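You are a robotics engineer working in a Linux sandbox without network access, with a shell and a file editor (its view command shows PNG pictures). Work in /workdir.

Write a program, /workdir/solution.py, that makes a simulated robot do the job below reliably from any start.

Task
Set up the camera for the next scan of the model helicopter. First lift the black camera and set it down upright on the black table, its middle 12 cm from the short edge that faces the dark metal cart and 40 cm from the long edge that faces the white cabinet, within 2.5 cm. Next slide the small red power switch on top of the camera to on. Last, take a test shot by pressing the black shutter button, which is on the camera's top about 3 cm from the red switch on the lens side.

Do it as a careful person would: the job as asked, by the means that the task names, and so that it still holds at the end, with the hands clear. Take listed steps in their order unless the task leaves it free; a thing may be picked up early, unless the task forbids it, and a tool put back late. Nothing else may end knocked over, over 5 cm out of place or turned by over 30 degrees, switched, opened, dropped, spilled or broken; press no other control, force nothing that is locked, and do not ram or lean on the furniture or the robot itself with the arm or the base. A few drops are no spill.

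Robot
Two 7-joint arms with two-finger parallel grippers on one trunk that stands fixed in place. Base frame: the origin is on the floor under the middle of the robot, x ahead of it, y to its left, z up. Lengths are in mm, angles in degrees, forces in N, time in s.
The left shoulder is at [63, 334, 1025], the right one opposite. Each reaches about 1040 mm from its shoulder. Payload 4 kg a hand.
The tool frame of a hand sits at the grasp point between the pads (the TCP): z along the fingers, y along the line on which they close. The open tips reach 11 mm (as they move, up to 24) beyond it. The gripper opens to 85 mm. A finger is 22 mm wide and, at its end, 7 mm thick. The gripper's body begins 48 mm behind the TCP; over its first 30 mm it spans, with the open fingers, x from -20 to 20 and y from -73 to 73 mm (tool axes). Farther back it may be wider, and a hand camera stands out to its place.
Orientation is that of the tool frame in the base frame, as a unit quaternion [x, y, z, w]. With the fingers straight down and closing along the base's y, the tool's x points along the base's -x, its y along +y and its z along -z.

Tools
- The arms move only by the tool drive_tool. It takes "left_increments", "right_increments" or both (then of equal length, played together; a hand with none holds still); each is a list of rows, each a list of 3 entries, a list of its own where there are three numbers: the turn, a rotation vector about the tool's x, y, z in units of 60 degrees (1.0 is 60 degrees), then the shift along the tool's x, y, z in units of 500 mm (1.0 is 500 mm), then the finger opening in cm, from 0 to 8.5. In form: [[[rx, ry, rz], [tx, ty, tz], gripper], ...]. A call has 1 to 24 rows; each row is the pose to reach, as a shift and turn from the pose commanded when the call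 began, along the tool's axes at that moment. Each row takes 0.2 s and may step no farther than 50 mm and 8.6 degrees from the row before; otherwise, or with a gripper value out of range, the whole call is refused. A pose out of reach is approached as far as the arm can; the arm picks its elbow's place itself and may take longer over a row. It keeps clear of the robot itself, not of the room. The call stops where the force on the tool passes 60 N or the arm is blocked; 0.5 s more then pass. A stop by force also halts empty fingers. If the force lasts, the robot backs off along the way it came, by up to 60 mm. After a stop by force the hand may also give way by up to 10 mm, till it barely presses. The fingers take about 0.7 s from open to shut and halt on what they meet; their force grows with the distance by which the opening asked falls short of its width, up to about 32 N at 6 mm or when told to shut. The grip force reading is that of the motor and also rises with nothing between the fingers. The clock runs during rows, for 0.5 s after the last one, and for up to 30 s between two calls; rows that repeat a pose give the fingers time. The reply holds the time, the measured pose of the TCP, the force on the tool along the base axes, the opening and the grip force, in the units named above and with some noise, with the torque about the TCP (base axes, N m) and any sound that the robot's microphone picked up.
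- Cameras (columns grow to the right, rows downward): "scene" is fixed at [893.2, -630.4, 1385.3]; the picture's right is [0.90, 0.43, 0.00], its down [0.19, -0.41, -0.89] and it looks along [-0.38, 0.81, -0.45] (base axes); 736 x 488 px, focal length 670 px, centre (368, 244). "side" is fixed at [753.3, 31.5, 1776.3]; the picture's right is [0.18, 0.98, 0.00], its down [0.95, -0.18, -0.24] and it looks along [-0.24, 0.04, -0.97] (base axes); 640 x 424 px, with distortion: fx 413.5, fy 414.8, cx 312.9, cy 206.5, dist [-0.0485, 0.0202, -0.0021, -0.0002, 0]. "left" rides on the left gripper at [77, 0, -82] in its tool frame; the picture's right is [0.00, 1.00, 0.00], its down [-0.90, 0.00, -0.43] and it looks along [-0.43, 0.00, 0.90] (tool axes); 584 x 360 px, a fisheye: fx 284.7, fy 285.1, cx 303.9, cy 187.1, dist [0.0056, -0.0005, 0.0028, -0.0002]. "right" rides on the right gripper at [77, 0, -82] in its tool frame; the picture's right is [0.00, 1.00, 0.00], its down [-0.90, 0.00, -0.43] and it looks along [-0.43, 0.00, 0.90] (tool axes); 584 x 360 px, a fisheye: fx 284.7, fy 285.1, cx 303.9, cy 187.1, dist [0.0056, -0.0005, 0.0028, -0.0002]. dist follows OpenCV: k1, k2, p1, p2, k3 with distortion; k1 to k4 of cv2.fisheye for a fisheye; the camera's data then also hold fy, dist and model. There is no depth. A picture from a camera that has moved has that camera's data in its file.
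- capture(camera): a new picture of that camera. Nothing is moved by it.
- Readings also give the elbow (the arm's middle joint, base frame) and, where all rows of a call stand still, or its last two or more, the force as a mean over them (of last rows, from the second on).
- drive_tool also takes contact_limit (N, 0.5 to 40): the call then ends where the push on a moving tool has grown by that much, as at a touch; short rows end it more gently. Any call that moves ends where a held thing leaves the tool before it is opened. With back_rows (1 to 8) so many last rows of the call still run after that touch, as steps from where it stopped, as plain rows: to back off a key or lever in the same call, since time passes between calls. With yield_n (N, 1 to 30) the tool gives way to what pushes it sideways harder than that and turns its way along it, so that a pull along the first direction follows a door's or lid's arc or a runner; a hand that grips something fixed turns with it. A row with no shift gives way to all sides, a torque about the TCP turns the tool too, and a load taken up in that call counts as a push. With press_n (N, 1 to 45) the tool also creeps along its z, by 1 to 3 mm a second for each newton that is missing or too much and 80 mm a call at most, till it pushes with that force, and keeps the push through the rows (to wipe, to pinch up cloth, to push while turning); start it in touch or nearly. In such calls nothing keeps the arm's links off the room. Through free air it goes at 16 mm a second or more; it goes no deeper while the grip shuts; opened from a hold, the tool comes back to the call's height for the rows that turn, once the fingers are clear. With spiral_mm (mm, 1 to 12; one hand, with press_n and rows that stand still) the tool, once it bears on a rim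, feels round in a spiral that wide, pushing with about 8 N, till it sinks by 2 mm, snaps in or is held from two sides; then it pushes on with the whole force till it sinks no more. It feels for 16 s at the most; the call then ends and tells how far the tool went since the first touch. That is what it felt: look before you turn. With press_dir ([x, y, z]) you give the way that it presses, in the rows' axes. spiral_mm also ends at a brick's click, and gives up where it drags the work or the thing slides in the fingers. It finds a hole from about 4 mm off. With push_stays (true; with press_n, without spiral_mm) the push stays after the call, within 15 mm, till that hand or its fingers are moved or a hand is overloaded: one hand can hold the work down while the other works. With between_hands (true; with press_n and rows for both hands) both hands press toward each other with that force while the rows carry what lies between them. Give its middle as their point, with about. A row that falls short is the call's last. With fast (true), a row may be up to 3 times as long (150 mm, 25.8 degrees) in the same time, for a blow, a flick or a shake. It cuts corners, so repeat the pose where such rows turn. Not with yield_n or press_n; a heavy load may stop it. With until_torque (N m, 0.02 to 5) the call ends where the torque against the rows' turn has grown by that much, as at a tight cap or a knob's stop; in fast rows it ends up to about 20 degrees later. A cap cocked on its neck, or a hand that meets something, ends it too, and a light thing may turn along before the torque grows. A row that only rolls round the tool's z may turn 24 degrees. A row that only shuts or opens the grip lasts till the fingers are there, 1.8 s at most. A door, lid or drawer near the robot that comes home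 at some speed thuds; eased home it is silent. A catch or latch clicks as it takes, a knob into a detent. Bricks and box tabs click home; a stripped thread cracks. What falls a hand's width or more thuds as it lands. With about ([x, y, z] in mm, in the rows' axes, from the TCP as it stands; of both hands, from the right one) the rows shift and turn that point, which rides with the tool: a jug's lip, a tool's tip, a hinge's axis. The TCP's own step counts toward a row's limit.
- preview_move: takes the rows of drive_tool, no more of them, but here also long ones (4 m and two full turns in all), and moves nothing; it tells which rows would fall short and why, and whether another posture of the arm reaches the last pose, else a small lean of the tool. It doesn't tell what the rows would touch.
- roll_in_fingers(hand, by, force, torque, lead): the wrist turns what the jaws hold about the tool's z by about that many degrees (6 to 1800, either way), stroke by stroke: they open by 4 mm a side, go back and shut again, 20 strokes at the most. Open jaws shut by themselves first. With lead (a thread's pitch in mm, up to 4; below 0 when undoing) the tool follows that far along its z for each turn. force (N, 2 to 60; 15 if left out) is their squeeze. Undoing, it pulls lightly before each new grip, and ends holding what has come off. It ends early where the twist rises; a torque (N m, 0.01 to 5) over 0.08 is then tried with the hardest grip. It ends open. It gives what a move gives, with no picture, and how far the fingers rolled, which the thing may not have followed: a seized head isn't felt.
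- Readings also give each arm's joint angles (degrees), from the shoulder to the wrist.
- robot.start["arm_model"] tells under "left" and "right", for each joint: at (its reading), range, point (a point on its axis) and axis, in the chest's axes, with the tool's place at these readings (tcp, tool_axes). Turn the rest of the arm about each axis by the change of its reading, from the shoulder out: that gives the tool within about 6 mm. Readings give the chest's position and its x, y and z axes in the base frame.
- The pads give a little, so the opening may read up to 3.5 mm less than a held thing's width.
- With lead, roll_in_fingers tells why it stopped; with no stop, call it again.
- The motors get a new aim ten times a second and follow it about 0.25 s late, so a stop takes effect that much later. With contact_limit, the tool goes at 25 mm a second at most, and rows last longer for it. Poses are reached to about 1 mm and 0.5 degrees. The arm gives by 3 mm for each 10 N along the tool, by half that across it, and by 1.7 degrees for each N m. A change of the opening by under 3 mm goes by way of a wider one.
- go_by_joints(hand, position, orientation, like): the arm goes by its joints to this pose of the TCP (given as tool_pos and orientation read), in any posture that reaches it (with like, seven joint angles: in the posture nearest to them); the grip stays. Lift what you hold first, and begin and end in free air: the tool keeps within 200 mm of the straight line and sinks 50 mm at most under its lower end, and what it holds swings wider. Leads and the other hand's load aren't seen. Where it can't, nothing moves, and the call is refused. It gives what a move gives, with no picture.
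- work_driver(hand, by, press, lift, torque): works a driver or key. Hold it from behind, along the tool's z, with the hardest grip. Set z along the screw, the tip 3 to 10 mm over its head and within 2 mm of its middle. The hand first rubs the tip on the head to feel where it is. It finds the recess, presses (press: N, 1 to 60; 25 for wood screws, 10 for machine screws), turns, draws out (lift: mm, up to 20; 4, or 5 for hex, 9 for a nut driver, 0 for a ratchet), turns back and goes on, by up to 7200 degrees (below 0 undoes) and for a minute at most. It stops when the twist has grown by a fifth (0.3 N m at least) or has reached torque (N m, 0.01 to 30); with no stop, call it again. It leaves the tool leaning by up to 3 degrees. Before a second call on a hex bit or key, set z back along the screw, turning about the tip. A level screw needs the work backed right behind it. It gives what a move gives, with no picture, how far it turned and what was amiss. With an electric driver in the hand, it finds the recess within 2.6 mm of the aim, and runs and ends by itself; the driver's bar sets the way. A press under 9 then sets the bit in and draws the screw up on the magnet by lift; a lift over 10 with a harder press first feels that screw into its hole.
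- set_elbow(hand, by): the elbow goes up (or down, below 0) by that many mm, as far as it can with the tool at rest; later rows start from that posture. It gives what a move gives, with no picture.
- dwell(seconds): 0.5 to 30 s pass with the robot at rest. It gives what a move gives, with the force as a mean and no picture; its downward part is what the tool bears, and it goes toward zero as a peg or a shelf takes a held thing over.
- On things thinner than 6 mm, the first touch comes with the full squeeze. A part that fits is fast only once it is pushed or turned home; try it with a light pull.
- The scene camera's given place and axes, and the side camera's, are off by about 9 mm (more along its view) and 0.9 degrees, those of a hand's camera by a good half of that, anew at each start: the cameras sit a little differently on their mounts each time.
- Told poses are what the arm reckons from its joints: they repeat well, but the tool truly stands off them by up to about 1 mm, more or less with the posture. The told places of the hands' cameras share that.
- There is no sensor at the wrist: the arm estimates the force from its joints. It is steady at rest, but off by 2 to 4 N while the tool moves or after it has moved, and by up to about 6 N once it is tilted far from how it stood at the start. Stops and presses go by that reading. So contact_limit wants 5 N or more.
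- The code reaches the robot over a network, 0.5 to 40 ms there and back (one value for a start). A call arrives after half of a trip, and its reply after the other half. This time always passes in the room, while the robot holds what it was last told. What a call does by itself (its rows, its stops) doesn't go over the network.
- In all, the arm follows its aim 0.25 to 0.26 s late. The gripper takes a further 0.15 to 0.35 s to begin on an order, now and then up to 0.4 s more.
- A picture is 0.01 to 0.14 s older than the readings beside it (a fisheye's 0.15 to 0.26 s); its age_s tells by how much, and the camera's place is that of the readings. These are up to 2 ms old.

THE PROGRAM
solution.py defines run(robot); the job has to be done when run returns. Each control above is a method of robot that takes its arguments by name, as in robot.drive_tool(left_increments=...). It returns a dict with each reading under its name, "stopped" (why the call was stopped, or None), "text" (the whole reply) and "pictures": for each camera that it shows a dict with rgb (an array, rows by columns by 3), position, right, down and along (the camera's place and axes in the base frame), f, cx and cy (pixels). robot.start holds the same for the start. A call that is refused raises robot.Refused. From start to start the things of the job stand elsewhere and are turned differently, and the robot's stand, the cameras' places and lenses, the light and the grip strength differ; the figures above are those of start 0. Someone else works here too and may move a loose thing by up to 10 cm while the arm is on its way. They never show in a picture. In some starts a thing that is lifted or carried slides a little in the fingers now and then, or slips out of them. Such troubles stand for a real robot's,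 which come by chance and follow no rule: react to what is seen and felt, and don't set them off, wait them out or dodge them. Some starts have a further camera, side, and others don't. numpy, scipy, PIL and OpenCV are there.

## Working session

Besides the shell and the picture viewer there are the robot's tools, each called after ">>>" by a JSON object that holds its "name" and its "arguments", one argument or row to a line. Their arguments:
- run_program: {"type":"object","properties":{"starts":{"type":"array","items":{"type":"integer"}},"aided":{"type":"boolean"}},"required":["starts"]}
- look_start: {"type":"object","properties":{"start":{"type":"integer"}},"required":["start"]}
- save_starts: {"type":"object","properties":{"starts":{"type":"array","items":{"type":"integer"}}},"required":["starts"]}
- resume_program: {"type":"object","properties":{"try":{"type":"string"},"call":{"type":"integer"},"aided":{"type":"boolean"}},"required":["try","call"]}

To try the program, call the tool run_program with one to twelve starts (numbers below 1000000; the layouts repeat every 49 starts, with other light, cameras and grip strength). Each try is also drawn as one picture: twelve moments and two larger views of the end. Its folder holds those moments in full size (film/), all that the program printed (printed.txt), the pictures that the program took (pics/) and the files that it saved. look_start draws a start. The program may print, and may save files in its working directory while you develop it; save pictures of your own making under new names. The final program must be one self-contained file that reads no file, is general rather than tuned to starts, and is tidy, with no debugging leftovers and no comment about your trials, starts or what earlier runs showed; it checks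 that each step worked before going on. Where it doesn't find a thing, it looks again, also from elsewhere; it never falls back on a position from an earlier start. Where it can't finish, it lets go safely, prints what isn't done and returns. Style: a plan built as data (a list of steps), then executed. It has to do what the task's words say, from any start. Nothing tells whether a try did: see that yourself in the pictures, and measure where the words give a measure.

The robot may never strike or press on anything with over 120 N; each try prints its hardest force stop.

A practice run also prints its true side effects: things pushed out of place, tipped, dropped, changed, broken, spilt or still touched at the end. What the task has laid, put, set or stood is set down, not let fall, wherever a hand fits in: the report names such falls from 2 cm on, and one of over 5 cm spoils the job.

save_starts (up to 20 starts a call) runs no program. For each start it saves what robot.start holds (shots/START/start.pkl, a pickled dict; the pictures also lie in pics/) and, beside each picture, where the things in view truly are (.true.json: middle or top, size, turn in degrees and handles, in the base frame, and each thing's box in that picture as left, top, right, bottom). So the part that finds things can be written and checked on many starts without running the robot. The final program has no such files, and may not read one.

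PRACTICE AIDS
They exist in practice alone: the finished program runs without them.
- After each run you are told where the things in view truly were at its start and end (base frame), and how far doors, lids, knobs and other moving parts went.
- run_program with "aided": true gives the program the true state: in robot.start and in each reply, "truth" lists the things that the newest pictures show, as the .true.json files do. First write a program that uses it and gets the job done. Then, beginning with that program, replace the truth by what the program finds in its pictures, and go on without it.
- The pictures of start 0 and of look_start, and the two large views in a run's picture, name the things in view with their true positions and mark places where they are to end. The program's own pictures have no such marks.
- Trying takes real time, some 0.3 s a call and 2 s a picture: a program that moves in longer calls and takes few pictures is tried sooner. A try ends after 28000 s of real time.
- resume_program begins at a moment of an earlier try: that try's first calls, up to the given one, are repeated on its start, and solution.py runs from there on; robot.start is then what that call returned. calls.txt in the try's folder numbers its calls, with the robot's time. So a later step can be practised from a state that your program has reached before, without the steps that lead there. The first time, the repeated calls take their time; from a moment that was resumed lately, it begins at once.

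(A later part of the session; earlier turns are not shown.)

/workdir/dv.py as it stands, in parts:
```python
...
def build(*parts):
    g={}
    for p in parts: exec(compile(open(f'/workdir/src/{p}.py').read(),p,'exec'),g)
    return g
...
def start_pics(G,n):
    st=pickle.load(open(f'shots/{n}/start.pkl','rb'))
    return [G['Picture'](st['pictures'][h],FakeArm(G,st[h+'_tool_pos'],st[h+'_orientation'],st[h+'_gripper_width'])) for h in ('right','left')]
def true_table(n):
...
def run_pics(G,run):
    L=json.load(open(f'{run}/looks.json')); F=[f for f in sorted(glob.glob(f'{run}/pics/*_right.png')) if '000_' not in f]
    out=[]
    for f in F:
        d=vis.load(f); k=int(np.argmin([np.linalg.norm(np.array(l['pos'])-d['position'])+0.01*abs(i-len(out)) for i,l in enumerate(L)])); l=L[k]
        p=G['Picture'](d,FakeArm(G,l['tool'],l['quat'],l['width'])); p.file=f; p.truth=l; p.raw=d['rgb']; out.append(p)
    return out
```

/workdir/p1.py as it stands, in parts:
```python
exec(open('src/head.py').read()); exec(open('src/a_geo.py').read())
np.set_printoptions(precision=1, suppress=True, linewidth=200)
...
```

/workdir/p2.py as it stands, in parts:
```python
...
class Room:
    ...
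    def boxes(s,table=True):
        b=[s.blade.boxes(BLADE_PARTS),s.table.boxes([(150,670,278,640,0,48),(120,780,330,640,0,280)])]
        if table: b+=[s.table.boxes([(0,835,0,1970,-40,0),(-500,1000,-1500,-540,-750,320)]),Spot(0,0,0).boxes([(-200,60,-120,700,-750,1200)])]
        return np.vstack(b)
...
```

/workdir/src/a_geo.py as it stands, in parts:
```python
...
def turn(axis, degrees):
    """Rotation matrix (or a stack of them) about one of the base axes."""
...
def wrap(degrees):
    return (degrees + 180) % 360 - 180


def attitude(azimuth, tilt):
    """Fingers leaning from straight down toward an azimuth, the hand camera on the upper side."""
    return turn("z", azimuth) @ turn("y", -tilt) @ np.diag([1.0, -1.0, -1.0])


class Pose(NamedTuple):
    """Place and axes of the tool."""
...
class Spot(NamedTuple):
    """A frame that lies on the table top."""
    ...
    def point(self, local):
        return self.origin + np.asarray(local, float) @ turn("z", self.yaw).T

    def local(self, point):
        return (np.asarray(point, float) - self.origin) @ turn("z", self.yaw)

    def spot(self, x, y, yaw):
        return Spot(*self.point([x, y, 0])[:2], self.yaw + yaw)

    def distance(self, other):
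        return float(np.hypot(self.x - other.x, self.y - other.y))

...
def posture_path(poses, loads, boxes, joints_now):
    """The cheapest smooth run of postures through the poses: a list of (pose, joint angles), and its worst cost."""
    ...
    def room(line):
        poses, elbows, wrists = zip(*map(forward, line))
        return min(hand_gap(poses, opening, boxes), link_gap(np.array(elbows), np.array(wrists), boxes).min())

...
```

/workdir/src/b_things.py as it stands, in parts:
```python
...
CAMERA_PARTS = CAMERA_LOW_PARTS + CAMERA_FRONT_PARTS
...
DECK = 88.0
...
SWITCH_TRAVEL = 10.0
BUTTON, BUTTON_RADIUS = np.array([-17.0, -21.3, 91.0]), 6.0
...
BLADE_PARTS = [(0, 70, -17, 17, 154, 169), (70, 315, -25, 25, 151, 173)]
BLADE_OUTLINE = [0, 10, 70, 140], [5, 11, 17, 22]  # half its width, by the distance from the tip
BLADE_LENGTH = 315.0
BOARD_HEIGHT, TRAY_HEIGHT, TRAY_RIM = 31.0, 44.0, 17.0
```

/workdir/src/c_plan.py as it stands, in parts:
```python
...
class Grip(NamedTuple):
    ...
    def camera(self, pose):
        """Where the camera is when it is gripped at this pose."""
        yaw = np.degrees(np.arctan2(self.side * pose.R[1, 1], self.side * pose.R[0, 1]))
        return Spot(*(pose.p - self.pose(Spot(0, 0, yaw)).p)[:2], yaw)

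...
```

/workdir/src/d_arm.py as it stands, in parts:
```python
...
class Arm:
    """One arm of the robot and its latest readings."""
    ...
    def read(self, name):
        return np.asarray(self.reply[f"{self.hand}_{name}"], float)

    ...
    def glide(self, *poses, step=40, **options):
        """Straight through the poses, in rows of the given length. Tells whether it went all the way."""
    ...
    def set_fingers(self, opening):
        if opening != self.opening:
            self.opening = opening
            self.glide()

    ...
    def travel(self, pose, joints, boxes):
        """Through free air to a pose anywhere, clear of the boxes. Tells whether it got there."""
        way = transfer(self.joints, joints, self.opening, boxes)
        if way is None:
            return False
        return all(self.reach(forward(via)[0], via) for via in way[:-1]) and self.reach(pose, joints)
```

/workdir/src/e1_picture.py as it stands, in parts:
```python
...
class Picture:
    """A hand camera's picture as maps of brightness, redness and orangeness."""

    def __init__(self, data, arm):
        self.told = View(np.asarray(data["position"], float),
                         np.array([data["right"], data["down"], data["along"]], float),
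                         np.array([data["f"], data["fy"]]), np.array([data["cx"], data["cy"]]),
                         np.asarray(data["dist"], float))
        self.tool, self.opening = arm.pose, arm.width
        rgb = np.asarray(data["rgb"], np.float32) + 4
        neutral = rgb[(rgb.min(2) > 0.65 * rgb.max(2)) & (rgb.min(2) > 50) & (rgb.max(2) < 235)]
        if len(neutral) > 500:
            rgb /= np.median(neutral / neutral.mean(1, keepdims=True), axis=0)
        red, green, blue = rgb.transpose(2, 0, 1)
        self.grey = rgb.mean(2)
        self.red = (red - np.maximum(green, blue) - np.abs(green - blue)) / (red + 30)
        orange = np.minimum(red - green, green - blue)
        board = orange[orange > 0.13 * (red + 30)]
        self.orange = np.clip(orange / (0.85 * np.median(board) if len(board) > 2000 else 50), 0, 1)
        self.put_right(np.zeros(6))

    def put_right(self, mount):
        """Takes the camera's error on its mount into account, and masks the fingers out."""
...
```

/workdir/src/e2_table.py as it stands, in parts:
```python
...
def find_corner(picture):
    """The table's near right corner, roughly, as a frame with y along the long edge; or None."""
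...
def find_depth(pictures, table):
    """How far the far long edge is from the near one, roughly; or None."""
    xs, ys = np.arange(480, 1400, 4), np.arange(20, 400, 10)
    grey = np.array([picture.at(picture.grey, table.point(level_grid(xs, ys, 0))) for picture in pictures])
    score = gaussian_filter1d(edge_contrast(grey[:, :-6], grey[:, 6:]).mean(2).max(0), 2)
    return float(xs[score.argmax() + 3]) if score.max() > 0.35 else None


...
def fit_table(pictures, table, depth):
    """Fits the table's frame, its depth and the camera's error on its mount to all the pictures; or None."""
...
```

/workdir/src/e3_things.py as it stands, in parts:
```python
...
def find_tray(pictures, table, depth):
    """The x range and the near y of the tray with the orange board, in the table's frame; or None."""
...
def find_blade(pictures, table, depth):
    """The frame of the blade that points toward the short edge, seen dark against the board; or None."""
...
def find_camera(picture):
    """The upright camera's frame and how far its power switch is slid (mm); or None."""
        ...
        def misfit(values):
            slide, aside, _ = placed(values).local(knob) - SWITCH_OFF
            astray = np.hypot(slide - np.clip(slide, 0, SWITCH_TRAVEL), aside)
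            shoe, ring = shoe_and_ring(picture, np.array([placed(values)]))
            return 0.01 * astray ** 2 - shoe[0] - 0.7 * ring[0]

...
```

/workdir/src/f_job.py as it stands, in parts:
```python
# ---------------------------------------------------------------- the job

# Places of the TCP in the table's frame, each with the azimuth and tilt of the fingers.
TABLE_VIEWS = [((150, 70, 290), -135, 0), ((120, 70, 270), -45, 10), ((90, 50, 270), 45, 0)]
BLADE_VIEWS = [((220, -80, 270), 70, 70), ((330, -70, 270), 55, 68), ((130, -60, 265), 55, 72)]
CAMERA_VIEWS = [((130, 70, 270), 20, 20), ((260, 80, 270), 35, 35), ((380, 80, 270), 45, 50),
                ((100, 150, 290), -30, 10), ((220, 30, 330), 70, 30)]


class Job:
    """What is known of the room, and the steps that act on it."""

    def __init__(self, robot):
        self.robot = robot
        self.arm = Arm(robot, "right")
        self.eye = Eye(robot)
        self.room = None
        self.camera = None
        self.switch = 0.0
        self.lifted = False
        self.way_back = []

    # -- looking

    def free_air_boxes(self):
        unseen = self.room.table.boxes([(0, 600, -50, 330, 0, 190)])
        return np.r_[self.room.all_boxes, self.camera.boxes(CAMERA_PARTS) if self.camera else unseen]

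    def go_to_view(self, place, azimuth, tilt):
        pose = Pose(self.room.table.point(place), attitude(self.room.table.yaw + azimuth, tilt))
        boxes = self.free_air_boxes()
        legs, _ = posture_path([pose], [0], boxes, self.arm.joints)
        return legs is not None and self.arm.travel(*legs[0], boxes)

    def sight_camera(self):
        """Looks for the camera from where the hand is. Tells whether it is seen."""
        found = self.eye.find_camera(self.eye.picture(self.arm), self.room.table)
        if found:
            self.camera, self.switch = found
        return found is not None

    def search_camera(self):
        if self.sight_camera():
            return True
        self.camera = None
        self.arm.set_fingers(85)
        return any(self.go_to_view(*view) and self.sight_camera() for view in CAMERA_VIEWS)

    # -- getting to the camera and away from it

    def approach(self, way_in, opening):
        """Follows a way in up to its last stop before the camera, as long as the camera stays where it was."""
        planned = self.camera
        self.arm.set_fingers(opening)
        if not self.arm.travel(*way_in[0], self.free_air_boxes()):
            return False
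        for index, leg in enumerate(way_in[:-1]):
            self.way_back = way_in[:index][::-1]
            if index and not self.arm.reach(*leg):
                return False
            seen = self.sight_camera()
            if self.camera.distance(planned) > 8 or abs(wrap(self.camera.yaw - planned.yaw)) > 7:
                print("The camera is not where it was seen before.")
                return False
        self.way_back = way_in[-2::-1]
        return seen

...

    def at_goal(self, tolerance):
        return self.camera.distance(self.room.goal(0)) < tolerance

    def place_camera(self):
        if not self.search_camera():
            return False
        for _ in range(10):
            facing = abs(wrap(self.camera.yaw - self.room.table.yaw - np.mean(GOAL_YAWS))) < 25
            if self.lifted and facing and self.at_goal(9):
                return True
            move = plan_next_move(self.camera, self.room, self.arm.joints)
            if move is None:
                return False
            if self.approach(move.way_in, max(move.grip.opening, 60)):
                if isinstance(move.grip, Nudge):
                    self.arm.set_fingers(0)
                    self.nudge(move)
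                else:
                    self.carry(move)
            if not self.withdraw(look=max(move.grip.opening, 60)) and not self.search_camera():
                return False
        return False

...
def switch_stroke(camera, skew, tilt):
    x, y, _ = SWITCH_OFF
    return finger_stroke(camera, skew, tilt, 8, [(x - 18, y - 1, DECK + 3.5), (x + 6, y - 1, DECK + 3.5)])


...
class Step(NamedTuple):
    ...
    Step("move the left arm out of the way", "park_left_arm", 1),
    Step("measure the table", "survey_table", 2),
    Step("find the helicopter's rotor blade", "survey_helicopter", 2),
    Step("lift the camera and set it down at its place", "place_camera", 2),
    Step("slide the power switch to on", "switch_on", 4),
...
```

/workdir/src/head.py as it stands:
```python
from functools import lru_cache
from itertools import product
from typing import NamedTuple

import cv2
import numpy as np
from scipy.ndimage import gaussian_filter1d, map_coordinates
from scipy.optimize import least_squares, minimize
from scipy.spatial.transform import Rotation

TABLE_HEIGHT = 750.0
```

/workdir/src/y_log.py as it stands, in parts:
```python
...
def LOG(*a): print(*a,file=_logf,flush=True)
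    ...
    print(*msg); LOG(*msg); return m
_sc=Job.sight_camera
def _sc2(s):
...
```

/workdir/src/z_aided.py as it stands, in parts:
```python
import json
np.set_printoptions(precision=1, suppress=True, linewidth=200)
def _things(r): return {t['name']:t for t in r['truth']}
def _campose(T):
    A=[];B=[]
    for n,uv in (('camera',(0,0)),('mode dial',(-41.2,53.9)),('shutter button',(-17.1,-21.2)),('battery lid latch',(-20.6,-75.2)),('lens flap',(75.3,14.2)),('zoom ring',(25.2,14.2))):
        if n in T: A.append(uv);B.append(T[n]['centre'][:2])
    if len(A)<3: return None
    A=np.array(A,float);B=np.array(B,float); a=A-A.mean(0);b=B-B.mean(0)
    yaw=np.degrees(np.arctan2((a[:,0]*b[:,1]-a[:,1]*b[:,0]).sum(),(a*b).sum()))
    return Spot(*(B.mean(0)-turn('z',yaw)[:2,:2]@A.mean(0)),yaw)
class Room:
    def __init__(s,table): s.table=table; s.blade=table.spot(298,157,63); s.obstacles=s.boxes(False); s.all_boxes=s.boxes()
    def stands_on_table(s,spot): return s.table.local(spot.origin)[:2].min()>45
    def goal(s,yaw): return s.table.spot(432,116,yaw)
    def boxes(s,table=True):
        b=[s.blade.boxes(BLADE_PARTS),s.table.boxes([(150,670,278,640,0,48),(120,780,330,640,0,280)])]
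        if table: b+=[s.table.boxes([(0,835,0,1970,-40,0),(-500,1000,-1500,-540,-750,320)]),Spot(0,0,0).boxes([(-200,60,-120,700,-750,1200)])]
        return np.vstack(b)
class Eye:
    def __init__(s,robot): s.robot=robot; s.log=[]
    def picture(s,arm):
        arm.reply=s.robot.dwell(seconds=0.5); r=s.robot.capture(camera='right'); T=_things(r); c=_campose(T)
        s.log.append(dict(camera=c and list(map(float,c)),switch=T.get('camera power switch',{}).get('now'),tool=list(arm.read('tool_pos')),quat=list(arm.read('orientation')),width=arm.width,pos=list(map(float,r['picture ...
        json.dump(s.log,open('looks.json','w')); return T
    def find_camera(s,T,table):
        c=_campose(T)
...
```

```bash
cd /workdir; python3 - <<'E'
s=open('src/e3_things.py').read()
s=s.replace("astray = np.hypot(slide - np.clip(slide, 0, SWITCH_TRAVEL), aside)","astray = np.hypot(min(abs(slide), abs(slide - SWITCH_TRAVEL)), aside)")
open('src/e3_things.py','w').write(s)

s=open('src/f_job.py').read()
i=s.index('    # -- getting to the camera')
s='''# ---------------------------------------------------------------- the job

FROM_SHORT_EDGE, FROM_FAR_EDGE = 120.0, 400.0
AIM_OFFSET = (-3, -4)  # from the camera's place toward the shoulder, to spare the arm

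# Places of the TCP, each with the azimuth and tilt of the fingers: in the base frame, then in the table's.
LOOKOUTS = [((420, -120, 1180), 180, 0), ((400, -40, 1200), 150, 0), ((450, -250, 1200), 120, 0)]
TABLE_VIEWS = [((130, 40, 280), 120, 0), ((130, 70, 280), 20, 20), ((330, 70, 280), 45, 45),
               ((250, 40, 300), 90, 30), ((90, 80, 300), -30, 10), ((380, 40, 300), 30, 55)]
BLADE_VIEWS = [((330, -70, 270), 55, 68), ((220, -80, 270), 70, 70), ((130, -60, 265), 55, 72),
               ((280, -30, 250), 85, 70), ((170, -30, 250), 45, 70), ((360, -40, 250), 70, 70)]
CAMERA_VIEWS = [((130, 70, 270), 20, 20), ((260, 80, 270), 35, 35), ((380, 80, 270), 45, 50),
                ((100, 150, 290), -30, 10), ((220, 30, 330), 70, 30), ((130, 40, 280), 120, 0)]


class Room:
    """The table, and boxes that the arm and the carried camera keep clear of."""

    def __init__(self, table, depth, tray=None, blade=None):
        self.table, self.depth = table, depth
        if blade:
            x, y, _ = table.local(blade.point([BLADE_LENGTH, 0, 0]))
            self.obstacles = np.r_[blade.boxes(BLADE_PARTS), table.boxes([
                (*tray, y + 200, 0, TRAY_HEIGHT), (x - 330, x + 330, y - 107, y + 200, 0, HELICOPTER_HEIGHT)])]
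        else:
            self.obstacles = table.boxes([(0, depth, 300, 900, 0, HELICOPTER_HEIGHT)])
        top, aisle_side = (0, depth, 0, 2000, -40, 0), (-500, 1000, -1500, -540, -TABLE_HEIGHT, 320)
        trunk = Spot(0, 0, 0).boxes([(-200, 60, -120, 700, -TABLE_HEIGHT, 1200)])
        self.all_boxes = np.r_[self.obstacles, table.boxes([top, aisle_side]), trunk]
        self.free_air_boxes = np.r_[self.all_boxes, table.boxes([(0, 600, -50, 330, 0, 190)])]
        self.place = table.spot(depth - FROM_FAR_EDGE, FROM_SHORT_EDGE, 0)

    def goal(self, yaw):
        return self.place.spot(*AIM_OFFSET, yaw)

    def stands_on_table(self, spot):
        return self.table.local(spot.origin)[:2].min() > 45


class Job:
    """What is known of the room, and the steps that act on it."""

    def __init__(self, robot):
        self.robot = robot
        self.arm = Arm(robot, "right")
        self.lookouts, self.table_views, self.blade_views = map(cycle, (LOOKOUTS, TABLE_VIEWS, BLADE_VIEWS))
        self.survey = []
        self.mount = np.zeros(6)
        self.room = None
        self.camera = None
        self.switch = 0.0
        self.lifted = False
        self.way_back = []

    # -- looking

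    def picture(self):
        self.arm.reply = self.robot.dwell(seconds=0.5)
        return Picture(self.robot.capture(camera="right")["pictures"]["right"], self.arm, self.mount)

    def go_to_view(self, place, azimuth, tilt):
        pose = Pose(self.room.table.point(place), attitude(self.room.table.yaw + azimuth, tilt))
        legs, _ = posture_path([pose], [0], self.room.free_air_boxes, self.arm.joints)
        return legs is not None and self.arm.travel(*legs[0], self.room.free_air_boxes)

    def look_around(self, views):
        """Adds pictures from the next three views to the survey, and measures the table anew."""
        self.survey += [self.picture() for view in islice(views, 3) if self.go_to_view(*view)]
        depth = find_depth(self.survey, self.room.table)
        fit = depth and fit_table(self.survey, self.room.table, depth)
        if fit:
            table, depth, self.mount = fit
            self.room = Room(table, depth)
        return bool(fit)

    def sight_camera(self):
        """Looks for the camera from where the hand is. Tells whether it is seen."""
        found = find_camera(self.picture())
        if found:
            self.camera, self.switch = found
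        return found is not None

    def search_camera(self):
        if self.sight_camera():
            return True
        self.arm.set_fingers(85)
        return any(self.go_to_view(*view) and self.sight_camera() for view in CAMERA_VIEWS)

'''+s[i:]
s=s.replace("self.arm.travel(*way_in[0], self.free_air_boxes())","self.arm.travel(*way_in[0], self.room.free_air_boxes)")
s=s.replace('''    def at_goal(self, tolerance):
        return self.camera.distance(self.room.goal(0)) < tolerance
''','''    def find_table(self):
        corner = find_corner(self.picture())
        if corner:
            self.room = Room(corner, 1000)
        else:
            place, azimuth, tilt = next(self.lookouts)
            self.arm.glide(Pose(np.array(place, float), attitude(azimuth, tilt)))
        return corner is not None

    def measure_table(self):
        return self.look_around(self.table_views)

    def find_helicopter(self):
        self.look_around(self.blade_views)
        table, depth = self.room.table, self.room.depth
        tray, blade = find_tray(self.survey, table, depth), find_blade(self.survey, table, depth)
        if tray and blade:
            self.room = Room(table, depth, tray, blade)
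        return bool(tray and blade)

    def at_goal(self, tolerance):
        return self.camera.distance(self.room.place) < tolerance
''')
s=s.replace("self.at_goal(9)","self.at_goal(12)")
s=s.replace('''    Step("measure the table", "survey_table", 2),
    Step("find the helicopter's rotor blade", "survey_helicopter", 2),
''','''    Step("find the table", "find_table", 4),
    Step("measure the table's edges", "measure_table", 3),
    Step("find the helicopter and its rotor blade", "find_helicopter", 3),
''')
s=s.replace("(x + 6, y - 1, DECK + 3.5)","(x + 9, y - 1, DECK + 3.5)")
open('src/f_job.py','w').write(s)
s=open('src/head.py').read().replace("import product","import cycle, islice, product"); open('src/head.py','w').write(s)
s=open('src/b_things.py').read().replace("BLADE_LENGTH = 315.0","BLADE_LENGTH, HELICOPTER_HEIGHT = 315.0, 280.0"); open('src/b_things.py','w').write(s)
s=open('src/e1_picture.py').read().replace("def __init__(self, data, arm):","def __init__(self, data, arm, mount):").replace("self.put_right(np.zeros(6))","self.put_right(mount)"); open('src/e1_picture.py','w').write(s)
s=open('dv.py').read().replace("st[h+'_gripper_width']))","st[h+'_gripper_width']),np.zeros(6))").replace("l['width']));","l['width']),np.zeros(6));"); open('dv.py','w').write(s)

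s=open('src/y_log.py').read()
s=s[:s.index('_sc=Job.sight_camera')]+'''import json
def _campose(T):
    A=[];B=[]
    for n,uv in (('camera',(0,0)),('mode dial',(-41.2,53.9)),('shutter button',(-17.1,-21.2)),('battery lid latch',(-20.6,-75.2)),('lens flap',(75.3,14.2)),('zoom ring',(25.2,14.2))):
        if n in T: A.append(uv);B.append(T[n]['centre'][:2])
    if len(A)<3: return None
    A=np.array(A,float);B=np.array(B,float); a=A-A.mean(0);b=B-B.mean(0)
    yaw=np.degrees(np.arctan2((a[:,0]*b[:,1]-a[:,1]*b[:,0]).sum(),(a*b).sum()))
    return Spot(*(B.mean(0)-turn('z',yaw)[:2,:2]@A.mean(0)),yaw)
_looks=[]
def _picture(s):
    arm=s.arm; arm.reply=s.robot.dwell(seconds=0.5); r=s.robot.capture(camera='right'); T={t['name']:t for t in r.get('truth',[])}; c=_campose(T)
    _looks.append(dict(camera=c and list(map(float,c)),switch=T.get('camera power switch',{}).get('now'),tool=list(arm.read('tool_pos')),quat=list(arm.read('orientation')),width=arm.width,pos=list(map(float,r['pictures']['right']['position']))))
    json.dump(_looks,open('looks.json','w')); return Picture(r['pictures']['right'],arm,s.mount)
Job.picture=_picture
_sc=Job.sight_camera
def _sc2(s):
    DEBUG.clear(); r=_sc(s); c=_looks[-1]['camera']
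    e=(np.r_[(Spot(*c).local(s.camera.point(BUTTON))-BUTTON)[:2],wrap(s.camera.yaw-c[2])]) if r and c else ''
    LOG('sight',len(_looks)-1,r,s.camera and np.array(s.camera),round(s.switch,1),'score',round(DEBUG.get('score',0),2),'ERR',e); return r
Job.sight_camera=_sc2
_fh=Job.find_helicopter
def _fh2(s):
    r=_fh(s); LOG('SURVEY',r,np.array(s.room.table),round(s.room.depth,1),s.mount,DEBUG.get('counts'),DEBUG.get('score'),s.room.table.local(s.room.obstacles[:,:3]).ravel(),s.room.obstacles[:,6]); return r
Job.find_helicopter=_fh2
'''
open('src/y_log.py','w').write(s)
E
cat > mkd.sh <<'E'
#!/bin/bash
cd /workdir; ./mk.sh head a_geo b_things c_plan d_arm e1_picture e2_table e3_things f_job y_log
E
chmod +x mkd.sh; ./mkd.sh; cat p2.py; python3 - <<'E'
from dv import *
G=build('head','a_geo','b_things','c_plan','d_arm','e1_picture','e2_table','e3_things','f_job')
for name in ('TABLE_VIEWS','BLADE_VIEWS','CAMERA_VIEWS'):
  for v in G[name]:
    out=[]
    for cx in (350,400,450):
      for cy in (-150,-100,-50):
        T=G['Spot'](cx,cy,0); r=G['Room'](T,835) if name!='CAMERA_VIEWS' else G['Room'](T,835,(153,660,263),T.spot(299,158,63))
        P=G['Pose'](T.point(v[0]),G['attitude'](*v[1:])); c=G['postures'](P,0,r.free_air_boxes)[1]; out.append(c[:31].min())
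    print(name,v,np.array(out),round(G['hand_gap']([P],85,r.free_air_boxes)))
E
```

```text
import sys,time,json,glob
for f in ('head','a_geo','b_things','c_plan'): exec(open(f'src/{f}.py').read())
np.set_printoptions(precision=1, suppress=True, linewidth=200)
class Room:
    def __init__(s,table): s.table=table; s.blade=table.spot(298,157,63); s.obstacles=s.boxes(False); s.all_boxes=s.boxes()
    def stands_on_table(s,spot): return s.table.local(spot.origin)[:2].min()>45
    def goal(s,yaw): return s.table.spot(432,116,yaw)
    def boxes(s,table=True):
        b=[s.blade.boxes(BLADE_PARTS),s.table.boxes([(150,670,278,640,0,48),(120,780,330,640,0,280)])]
        if table: b+=[s.table.boxes([(0,835,0,1970,-40,0),(-500,1000,-1500,-540,-750,320)]),Spot(0,0,0).boxes([(-200,60,-120,700,-750,1200)])]
        return np.vstack(b)
def known():
    for s in range(30):
        T={}
        for f in glob.glob(f'shots/{s}/pics/*.true.json'):
            for t in json.load(open(f))['things']: T[t['name']]=t
        c=T['camera'];tb=T['black table']['top']
        yield s,Spot(round(tb[0]-417.5,-1),tb[1]-985,0),Spot(c['centre'][0],c['centre'][1],wrap(c['yaw']-90))
def rand(n,seed,move=0):
    g=np.random.default_rng(seed); k=0
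    while k<n:
        t=Spot(g.choice([350,400,450]),g.choice([-150,-100,-50]),0); x,y=g.uniform(60,305),g.uniform(57,162)
        if move:
            a=g.uniform(0,6.28); r=g.uniform(30,100); x+=r*np.cos(a); y+=r*np.sin(a)
            if x<50 or y<50: continue
        c=t.spot(x,y,g.uniform(-180,180))
        if gap(c.point(CAMERA_SKIN),0,Room(t).boxes(False))<5: continue
        yield k,t,c; k+=1
if __name__=='__main__':
  src=known() if len(sys.argv)<2 else rand(int(sys.argv[1]),int(sys.argv[2]),int(sys.argv[3]))
  for s,table,cam in src:
    room=Room(table); q=np.array([20,20,0,90,0,60,-30.]); out=[]; t0=time.time(); c=cam; ok=False
    for k in range(5):
        m=plan_next_move(c,room,q)
        if m is None: out.append('NONE'); break
        tr=transfer(q,m.way_in[0][1],m.grip.opening,np.r_[room.boxes(),c.boxes(CAMERA_PARTS)])
        B=room.boxes(False)
        cl=min(hand_gap([p for p,_ in m.way_in+m.way_out],m.grip.opening,B),hand_gap([p for p,_ in m.carry],m.grip.width,B))
        tq=max(shoulder_torque(p.p,*forward(j)[1:],m.grip.load) for p,j in m.carry)
        out.append('%s->(%.0f,%.0f) n%d lift%.0f cl%.0f tq%.1f tr%s'%(str(tuple(m.grip)) if isinstance(m.grip,Grip) else 'NUDGE%d'%m.grip.azimuth,table.local(m.target.point([0,0,0]))[0],m.target.yaw,len(m.carry),m.carry[0][0].p[2]-m.way_in[-1][0].p[2],cl,tq,len(tr) if tr else None))
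        c=m.target; q=m.way_out[-1][1]
        if c.distance(room.goal(0))<1: ok=True; break
    print(s,table[:2],table.local(cam.point([0,0,0]))[:2].round(),round(cam.yaw),' | '.join(out),'%.1fs'%(time.time()-t0),'' if ok else 'FAIL',flush=True)
TABLE_VIEWS ((130, 40, 280), 120, 0) [0.1 0.1 0.1 0.1 0.  0.1 0.1 0.1 0.1] 78
TABLE_VIEWS ((130, 70, 280), 20, 20) [0.1 0.1 0.1 0.1 0.1 0.1 0.1 0.1 0.1] 76
TABLE_VIEWS ((330, 70, 280), 45, 45) [0.1 0.1 0.1 0.1 0.1 0.  0.  0.  0. ] 75
TABLE_VIEWS ((250, 40, 300), 90, 30) [0.  0.  0.  0.  0.  0.  0.1 0.2 0.4] 96
TABLE_VIEWS ((90, 80, 300), -30, 10) [0.1 0.1 0.1 0.1 0.1 0.1 0.1 0.1 0.1] 97
TABLE_VIEWS ((380, 40, 300), 30, 55) [0.1 0.1 0.1 0.1 0.1 0.1 0.  0.1 0.1] 96
BLADE_VIEWS ((330, -70, 270), 55, 68) [0. 0. 0. 0. 0. 0. 0. 0. 0.] 66
BLADE_VIEWS ((220, -80, 270), 70, 70) [0. 0. 0. 0. 0. 0. 0. 0. 0.] 67
BLADE_VIEWS ((130, -60, 265), 55, 72) [0.7 inf inf 0.3 0.4 0.4 0.1 0.1 0.1] 61
BLADE_VIEWS ((280, -30, 250), 85, 70) [0. 0. 0. 0. 0. 0. 0. 0. 0.] 46
BLADE_VIEWS ((170, -30, 250), 45, 70) [inf inf inf 0.4 0.4 0.4 0.1 0.1 0.1] 46
BLADE_VIEWS ((360, -40, 250), 70, 70) [0. 0. 0. 0. 0. 0. 0. 0. 0.] 46
CAMERA_VIEWS ((130, 70, 270), 20, 20) [0.1 0.1 0.1 0.1 0.1 0.1 0.1 0.1 0.1] 66
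CAMERA_VIEWS ((260, 80, 270), 35, 35) [0.1 0.1 0.1 0.1 0.1 0.1 0.1 0.  0. ] 66
CAMERA_VIEWS ((380, 80, 270), 45, 50) [0.1 0.1 0.1 0.  0.  0.  0.  0.  0. ] 66
CAMERA_VIEWS ((100, 150, 290), -30, 10) [0.1 0.1 0.1 0.1 0.1 0.1 0.1 0.1 0.2] 87
CAMERA_VIEWS ((220, 30, 330), 70, 30) [0.1 0.1 0.1 0.1 0.1 0.1 0.  0.  0. ] 126
CAMERA_VIEWS ((130, 40, 280), 120, 0) [0.1 0.1 0.1 0.1 0.  0.1 0.1 0.1 0.1] 78
```

```bash
cd /workdir; sed -i 's/((130, -60, 265), 55, 72)/((170, -50, 270), 62, 66)/; s/((170, -30, 250), 45, 70)/((220, -30, 250), 60, 70)/; s/((220, -80, 270), 70, 70)/((250, -80, 270), 75, 70)/' src/f_job.py; ./mkd.sh
python3 - <<'E'
s=open('p2.py').read()
i=s.index('class Room:'); j=s.index('def known')
s=s[:i].replace("('head','a_geo','b_things','c_plan')","('head','a_geo','b_things','c_plan','f_job')")+"_Room=Room\ndef Room(t): return _Room(t,835,(153,660,263),t.spot(299,158,63))\n"+s[j:]
s=s.replace("Room(t).boxes(False)","Room(t).obstacles").replace("np.r_[room.boxes(),c.boxes(CAMERA_PARTS)]","room.free_air_boxes").replace("room.boxes(False)","room.obstacles")
open('p2.py','w').write(s)
E
timeout 550 python3 p2.py
```

```text
0 (400.0, -100.0) [259. 147.] -18 (1, 78)->(432,-27) n10 lift35 cl24 tq32.2 tr5 0.3s 
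1 (450.0, -50.0) [252. 140.] -79 (1, 78)->(432,-41) n10 lift18 cl16 tq34.2 tr4 0.2s 
2 (400.0, -50.0) [94. 80.] -53 (1, 60)->(432,-27) n13 lift35 cl21 tq33.2 tr5 0.3s 
3 (350.0, -100.0) [104. 124.] -86 (1, 60)->(432,-20) n13 lift18 cl30 tq32.9 tr4 0.2s 
4 (400.0, -150.0) [142.  79.] -76 (1, 60)->(432,-20) n11 lift18 cl30 tq32.0 tr5 0.2s 
5 (400.0, -100.0) [ 75. 154.] 17 (1, 78)->(432,-20) n16 lift35 cl25 tq32.8 tr4 0.3s 
6 (400.0, -150.0) [151. 158.] -97 (1, 78)->(432,-34) n13 lift18 cl23 tq32.9 tr6 0.4s 
7 (350.0, -100.0) [281. 121.] -116 (1, 78)->(432,-34) n12 lift18 cl14 tq33.2 tr4 0.5s 
8 (450.0, -100.0) [303.  59.] -101 (1, 78)->(432,-41) n10 lift18 cl12 tq33.7 tr4 0.2s 
9 (350.0, -100.0) [99. 76.] -141 (1, 60)->(432,-20) n14 lift18 cl30 tq33.2 tr4 0.6s 
10 (450.0, -100.0) [239. 108.] 154 (-1, 60)->(150,154) n5 lift35 cl69 tq31.6 tr3 | (1, 0)->(110,-35) n14 lift35 cl76 tq32.3 tr4 | (1, 78)->(432,-34) n14 lift35 cl16 tq33.1 tr5 4.0s 
11 (350.0, -50.0) [264. 106.] 14 (1, 60)->(432,-20) n7 lift18 cl26 tq31.7 tr5 0.3s 
12 (400.0, -150.0) [165. 147.] -154 (1, 15)->(190,-35) n10 lift35 cl30 tq32.7 tr2 | (1, 60)->(432,-20) n9 lift18 cl30 tq32.5 tr2 1.9s 
13 (450.0, -100.0) [235. 139.] 69 (-1, 45)->(150,69) n5 lift35 cl57 tq31.5 tr2 | (1, 0)->(110,-35) n9 lift35 cl130 tq28.9 tr6 | (1, 78)->(432,-34) n14 lift35 cl16 tq33.1 tr4 6.3s 
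14 (350.0, -100.0) [101. 127.] -63 (1, 0)->(190,-35) n5 lift35 cl54 tq27.8 tr1 | (1, 60)->(432,-20) n9 lift18 cl30 tq30.3 tr4 1.6s 
15 (400.0, -150.0) [199.  85.] -157 (1, 0)->(150,-35) n11 lift35 cl28 tq31.9 tr2 | (1, 78)->(432,-27) n10 lift35 cl24 tq32.1 tr6 1.9s 
16 (400.0, -100.0) [140.  57.] 97 (1, 0)->(150,-35) n11 lift35 cl92 tq27.7 tr4 | (1, 60)->(432,-20) n10 lift18 cl30 tq33.1 tr4 1.5s 
17 (400.0, -150.0) [234. 143.] 166 (-1, 15)->(150,-35) n16 lift35 cl26 tq32.6 tr4 | (1, 78)->(432,-27) n10 lift35 cl24 tq32.4 tr5 1.7s 
18 (450.0, -100.0) [ 71. 115.] 158 (1, 0)->(110,-35) n14 lift35 cl99 tq31.1 tr3 | (1, 78)->(432,-34) n14 lift35 cl16 tq33.1 tr5 2.2s 
19 (400.0, -100.0) [274. 144.] -109 (1, 78)->(432,-20) n13 lift18 cl20 tq33.7 tr4 0.5s 
20 (400.0, -100.0) [242. 137.] -60 (1, 60)->(432,-20) n10 lift18 cl30 tq32.9 tr5 0.3s 
21 (400.0, -50.0) [212. 128.] 108 (1, 0)->(110,-35) n12 lift35 cl68 tq33.5 tr5 | (1, 60)->(432,-34) n11 lift35 cl15 tq32.7 tr5 2.9s 
22 (350.0, -100.0) [167. 115.] -76 (1, 60)->(432,-20) n12 lift18 cl30 tq32.9 tr4 0.3s 
23 (450.0, -100.0) [258.  76.] 114 (-1, 30)->(190,114) n4 lift35 cl92 tq30.9 tr1 | (1, 0)->(110,-35) n12 lift35 cl120 tq32.1 tr4 | (1, 78)->(432,-34) n14 lift35 cl16 tq32.9 tr6 4.4s 
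24 (400.0, -50.0) [178.  66.] 173 (1, 0)->(110,-35) n13 lift35 cl61 tq32.4 tr3 | (1, 60)->(432,-34) n11 lift35 cl15 tq32.7 tr5 2.0s 
25 (400.0, -50.0) [ 91. 113.] -13 (1, 78)->(432,-34) n14 lift35 cl17 tq32.5 tr5 0.4s 
26 (450.0, -50.0) [105. 104.] -119 (1, 78)->(432,-41) n12 lift18 cl16 tq34.4 tr4 0.2s 
27 (400.0, -50.0) [144. 136.] -68 (1, 78)->(432,-27) n12 lift35 cl24 tq33.2 tr4 0.4s 
28 (400.0, -150.0) [280. 114.] 5 (1, 78)->(432,-20) n10 lift35 cl32 tq32.0 tr5 0.3s 
29 (450.0, -100.0) [103.  94.] -66 (1, 78)->(432,-34) n12 lift35 cl17 tq33.9 tr4 0.4s 
```

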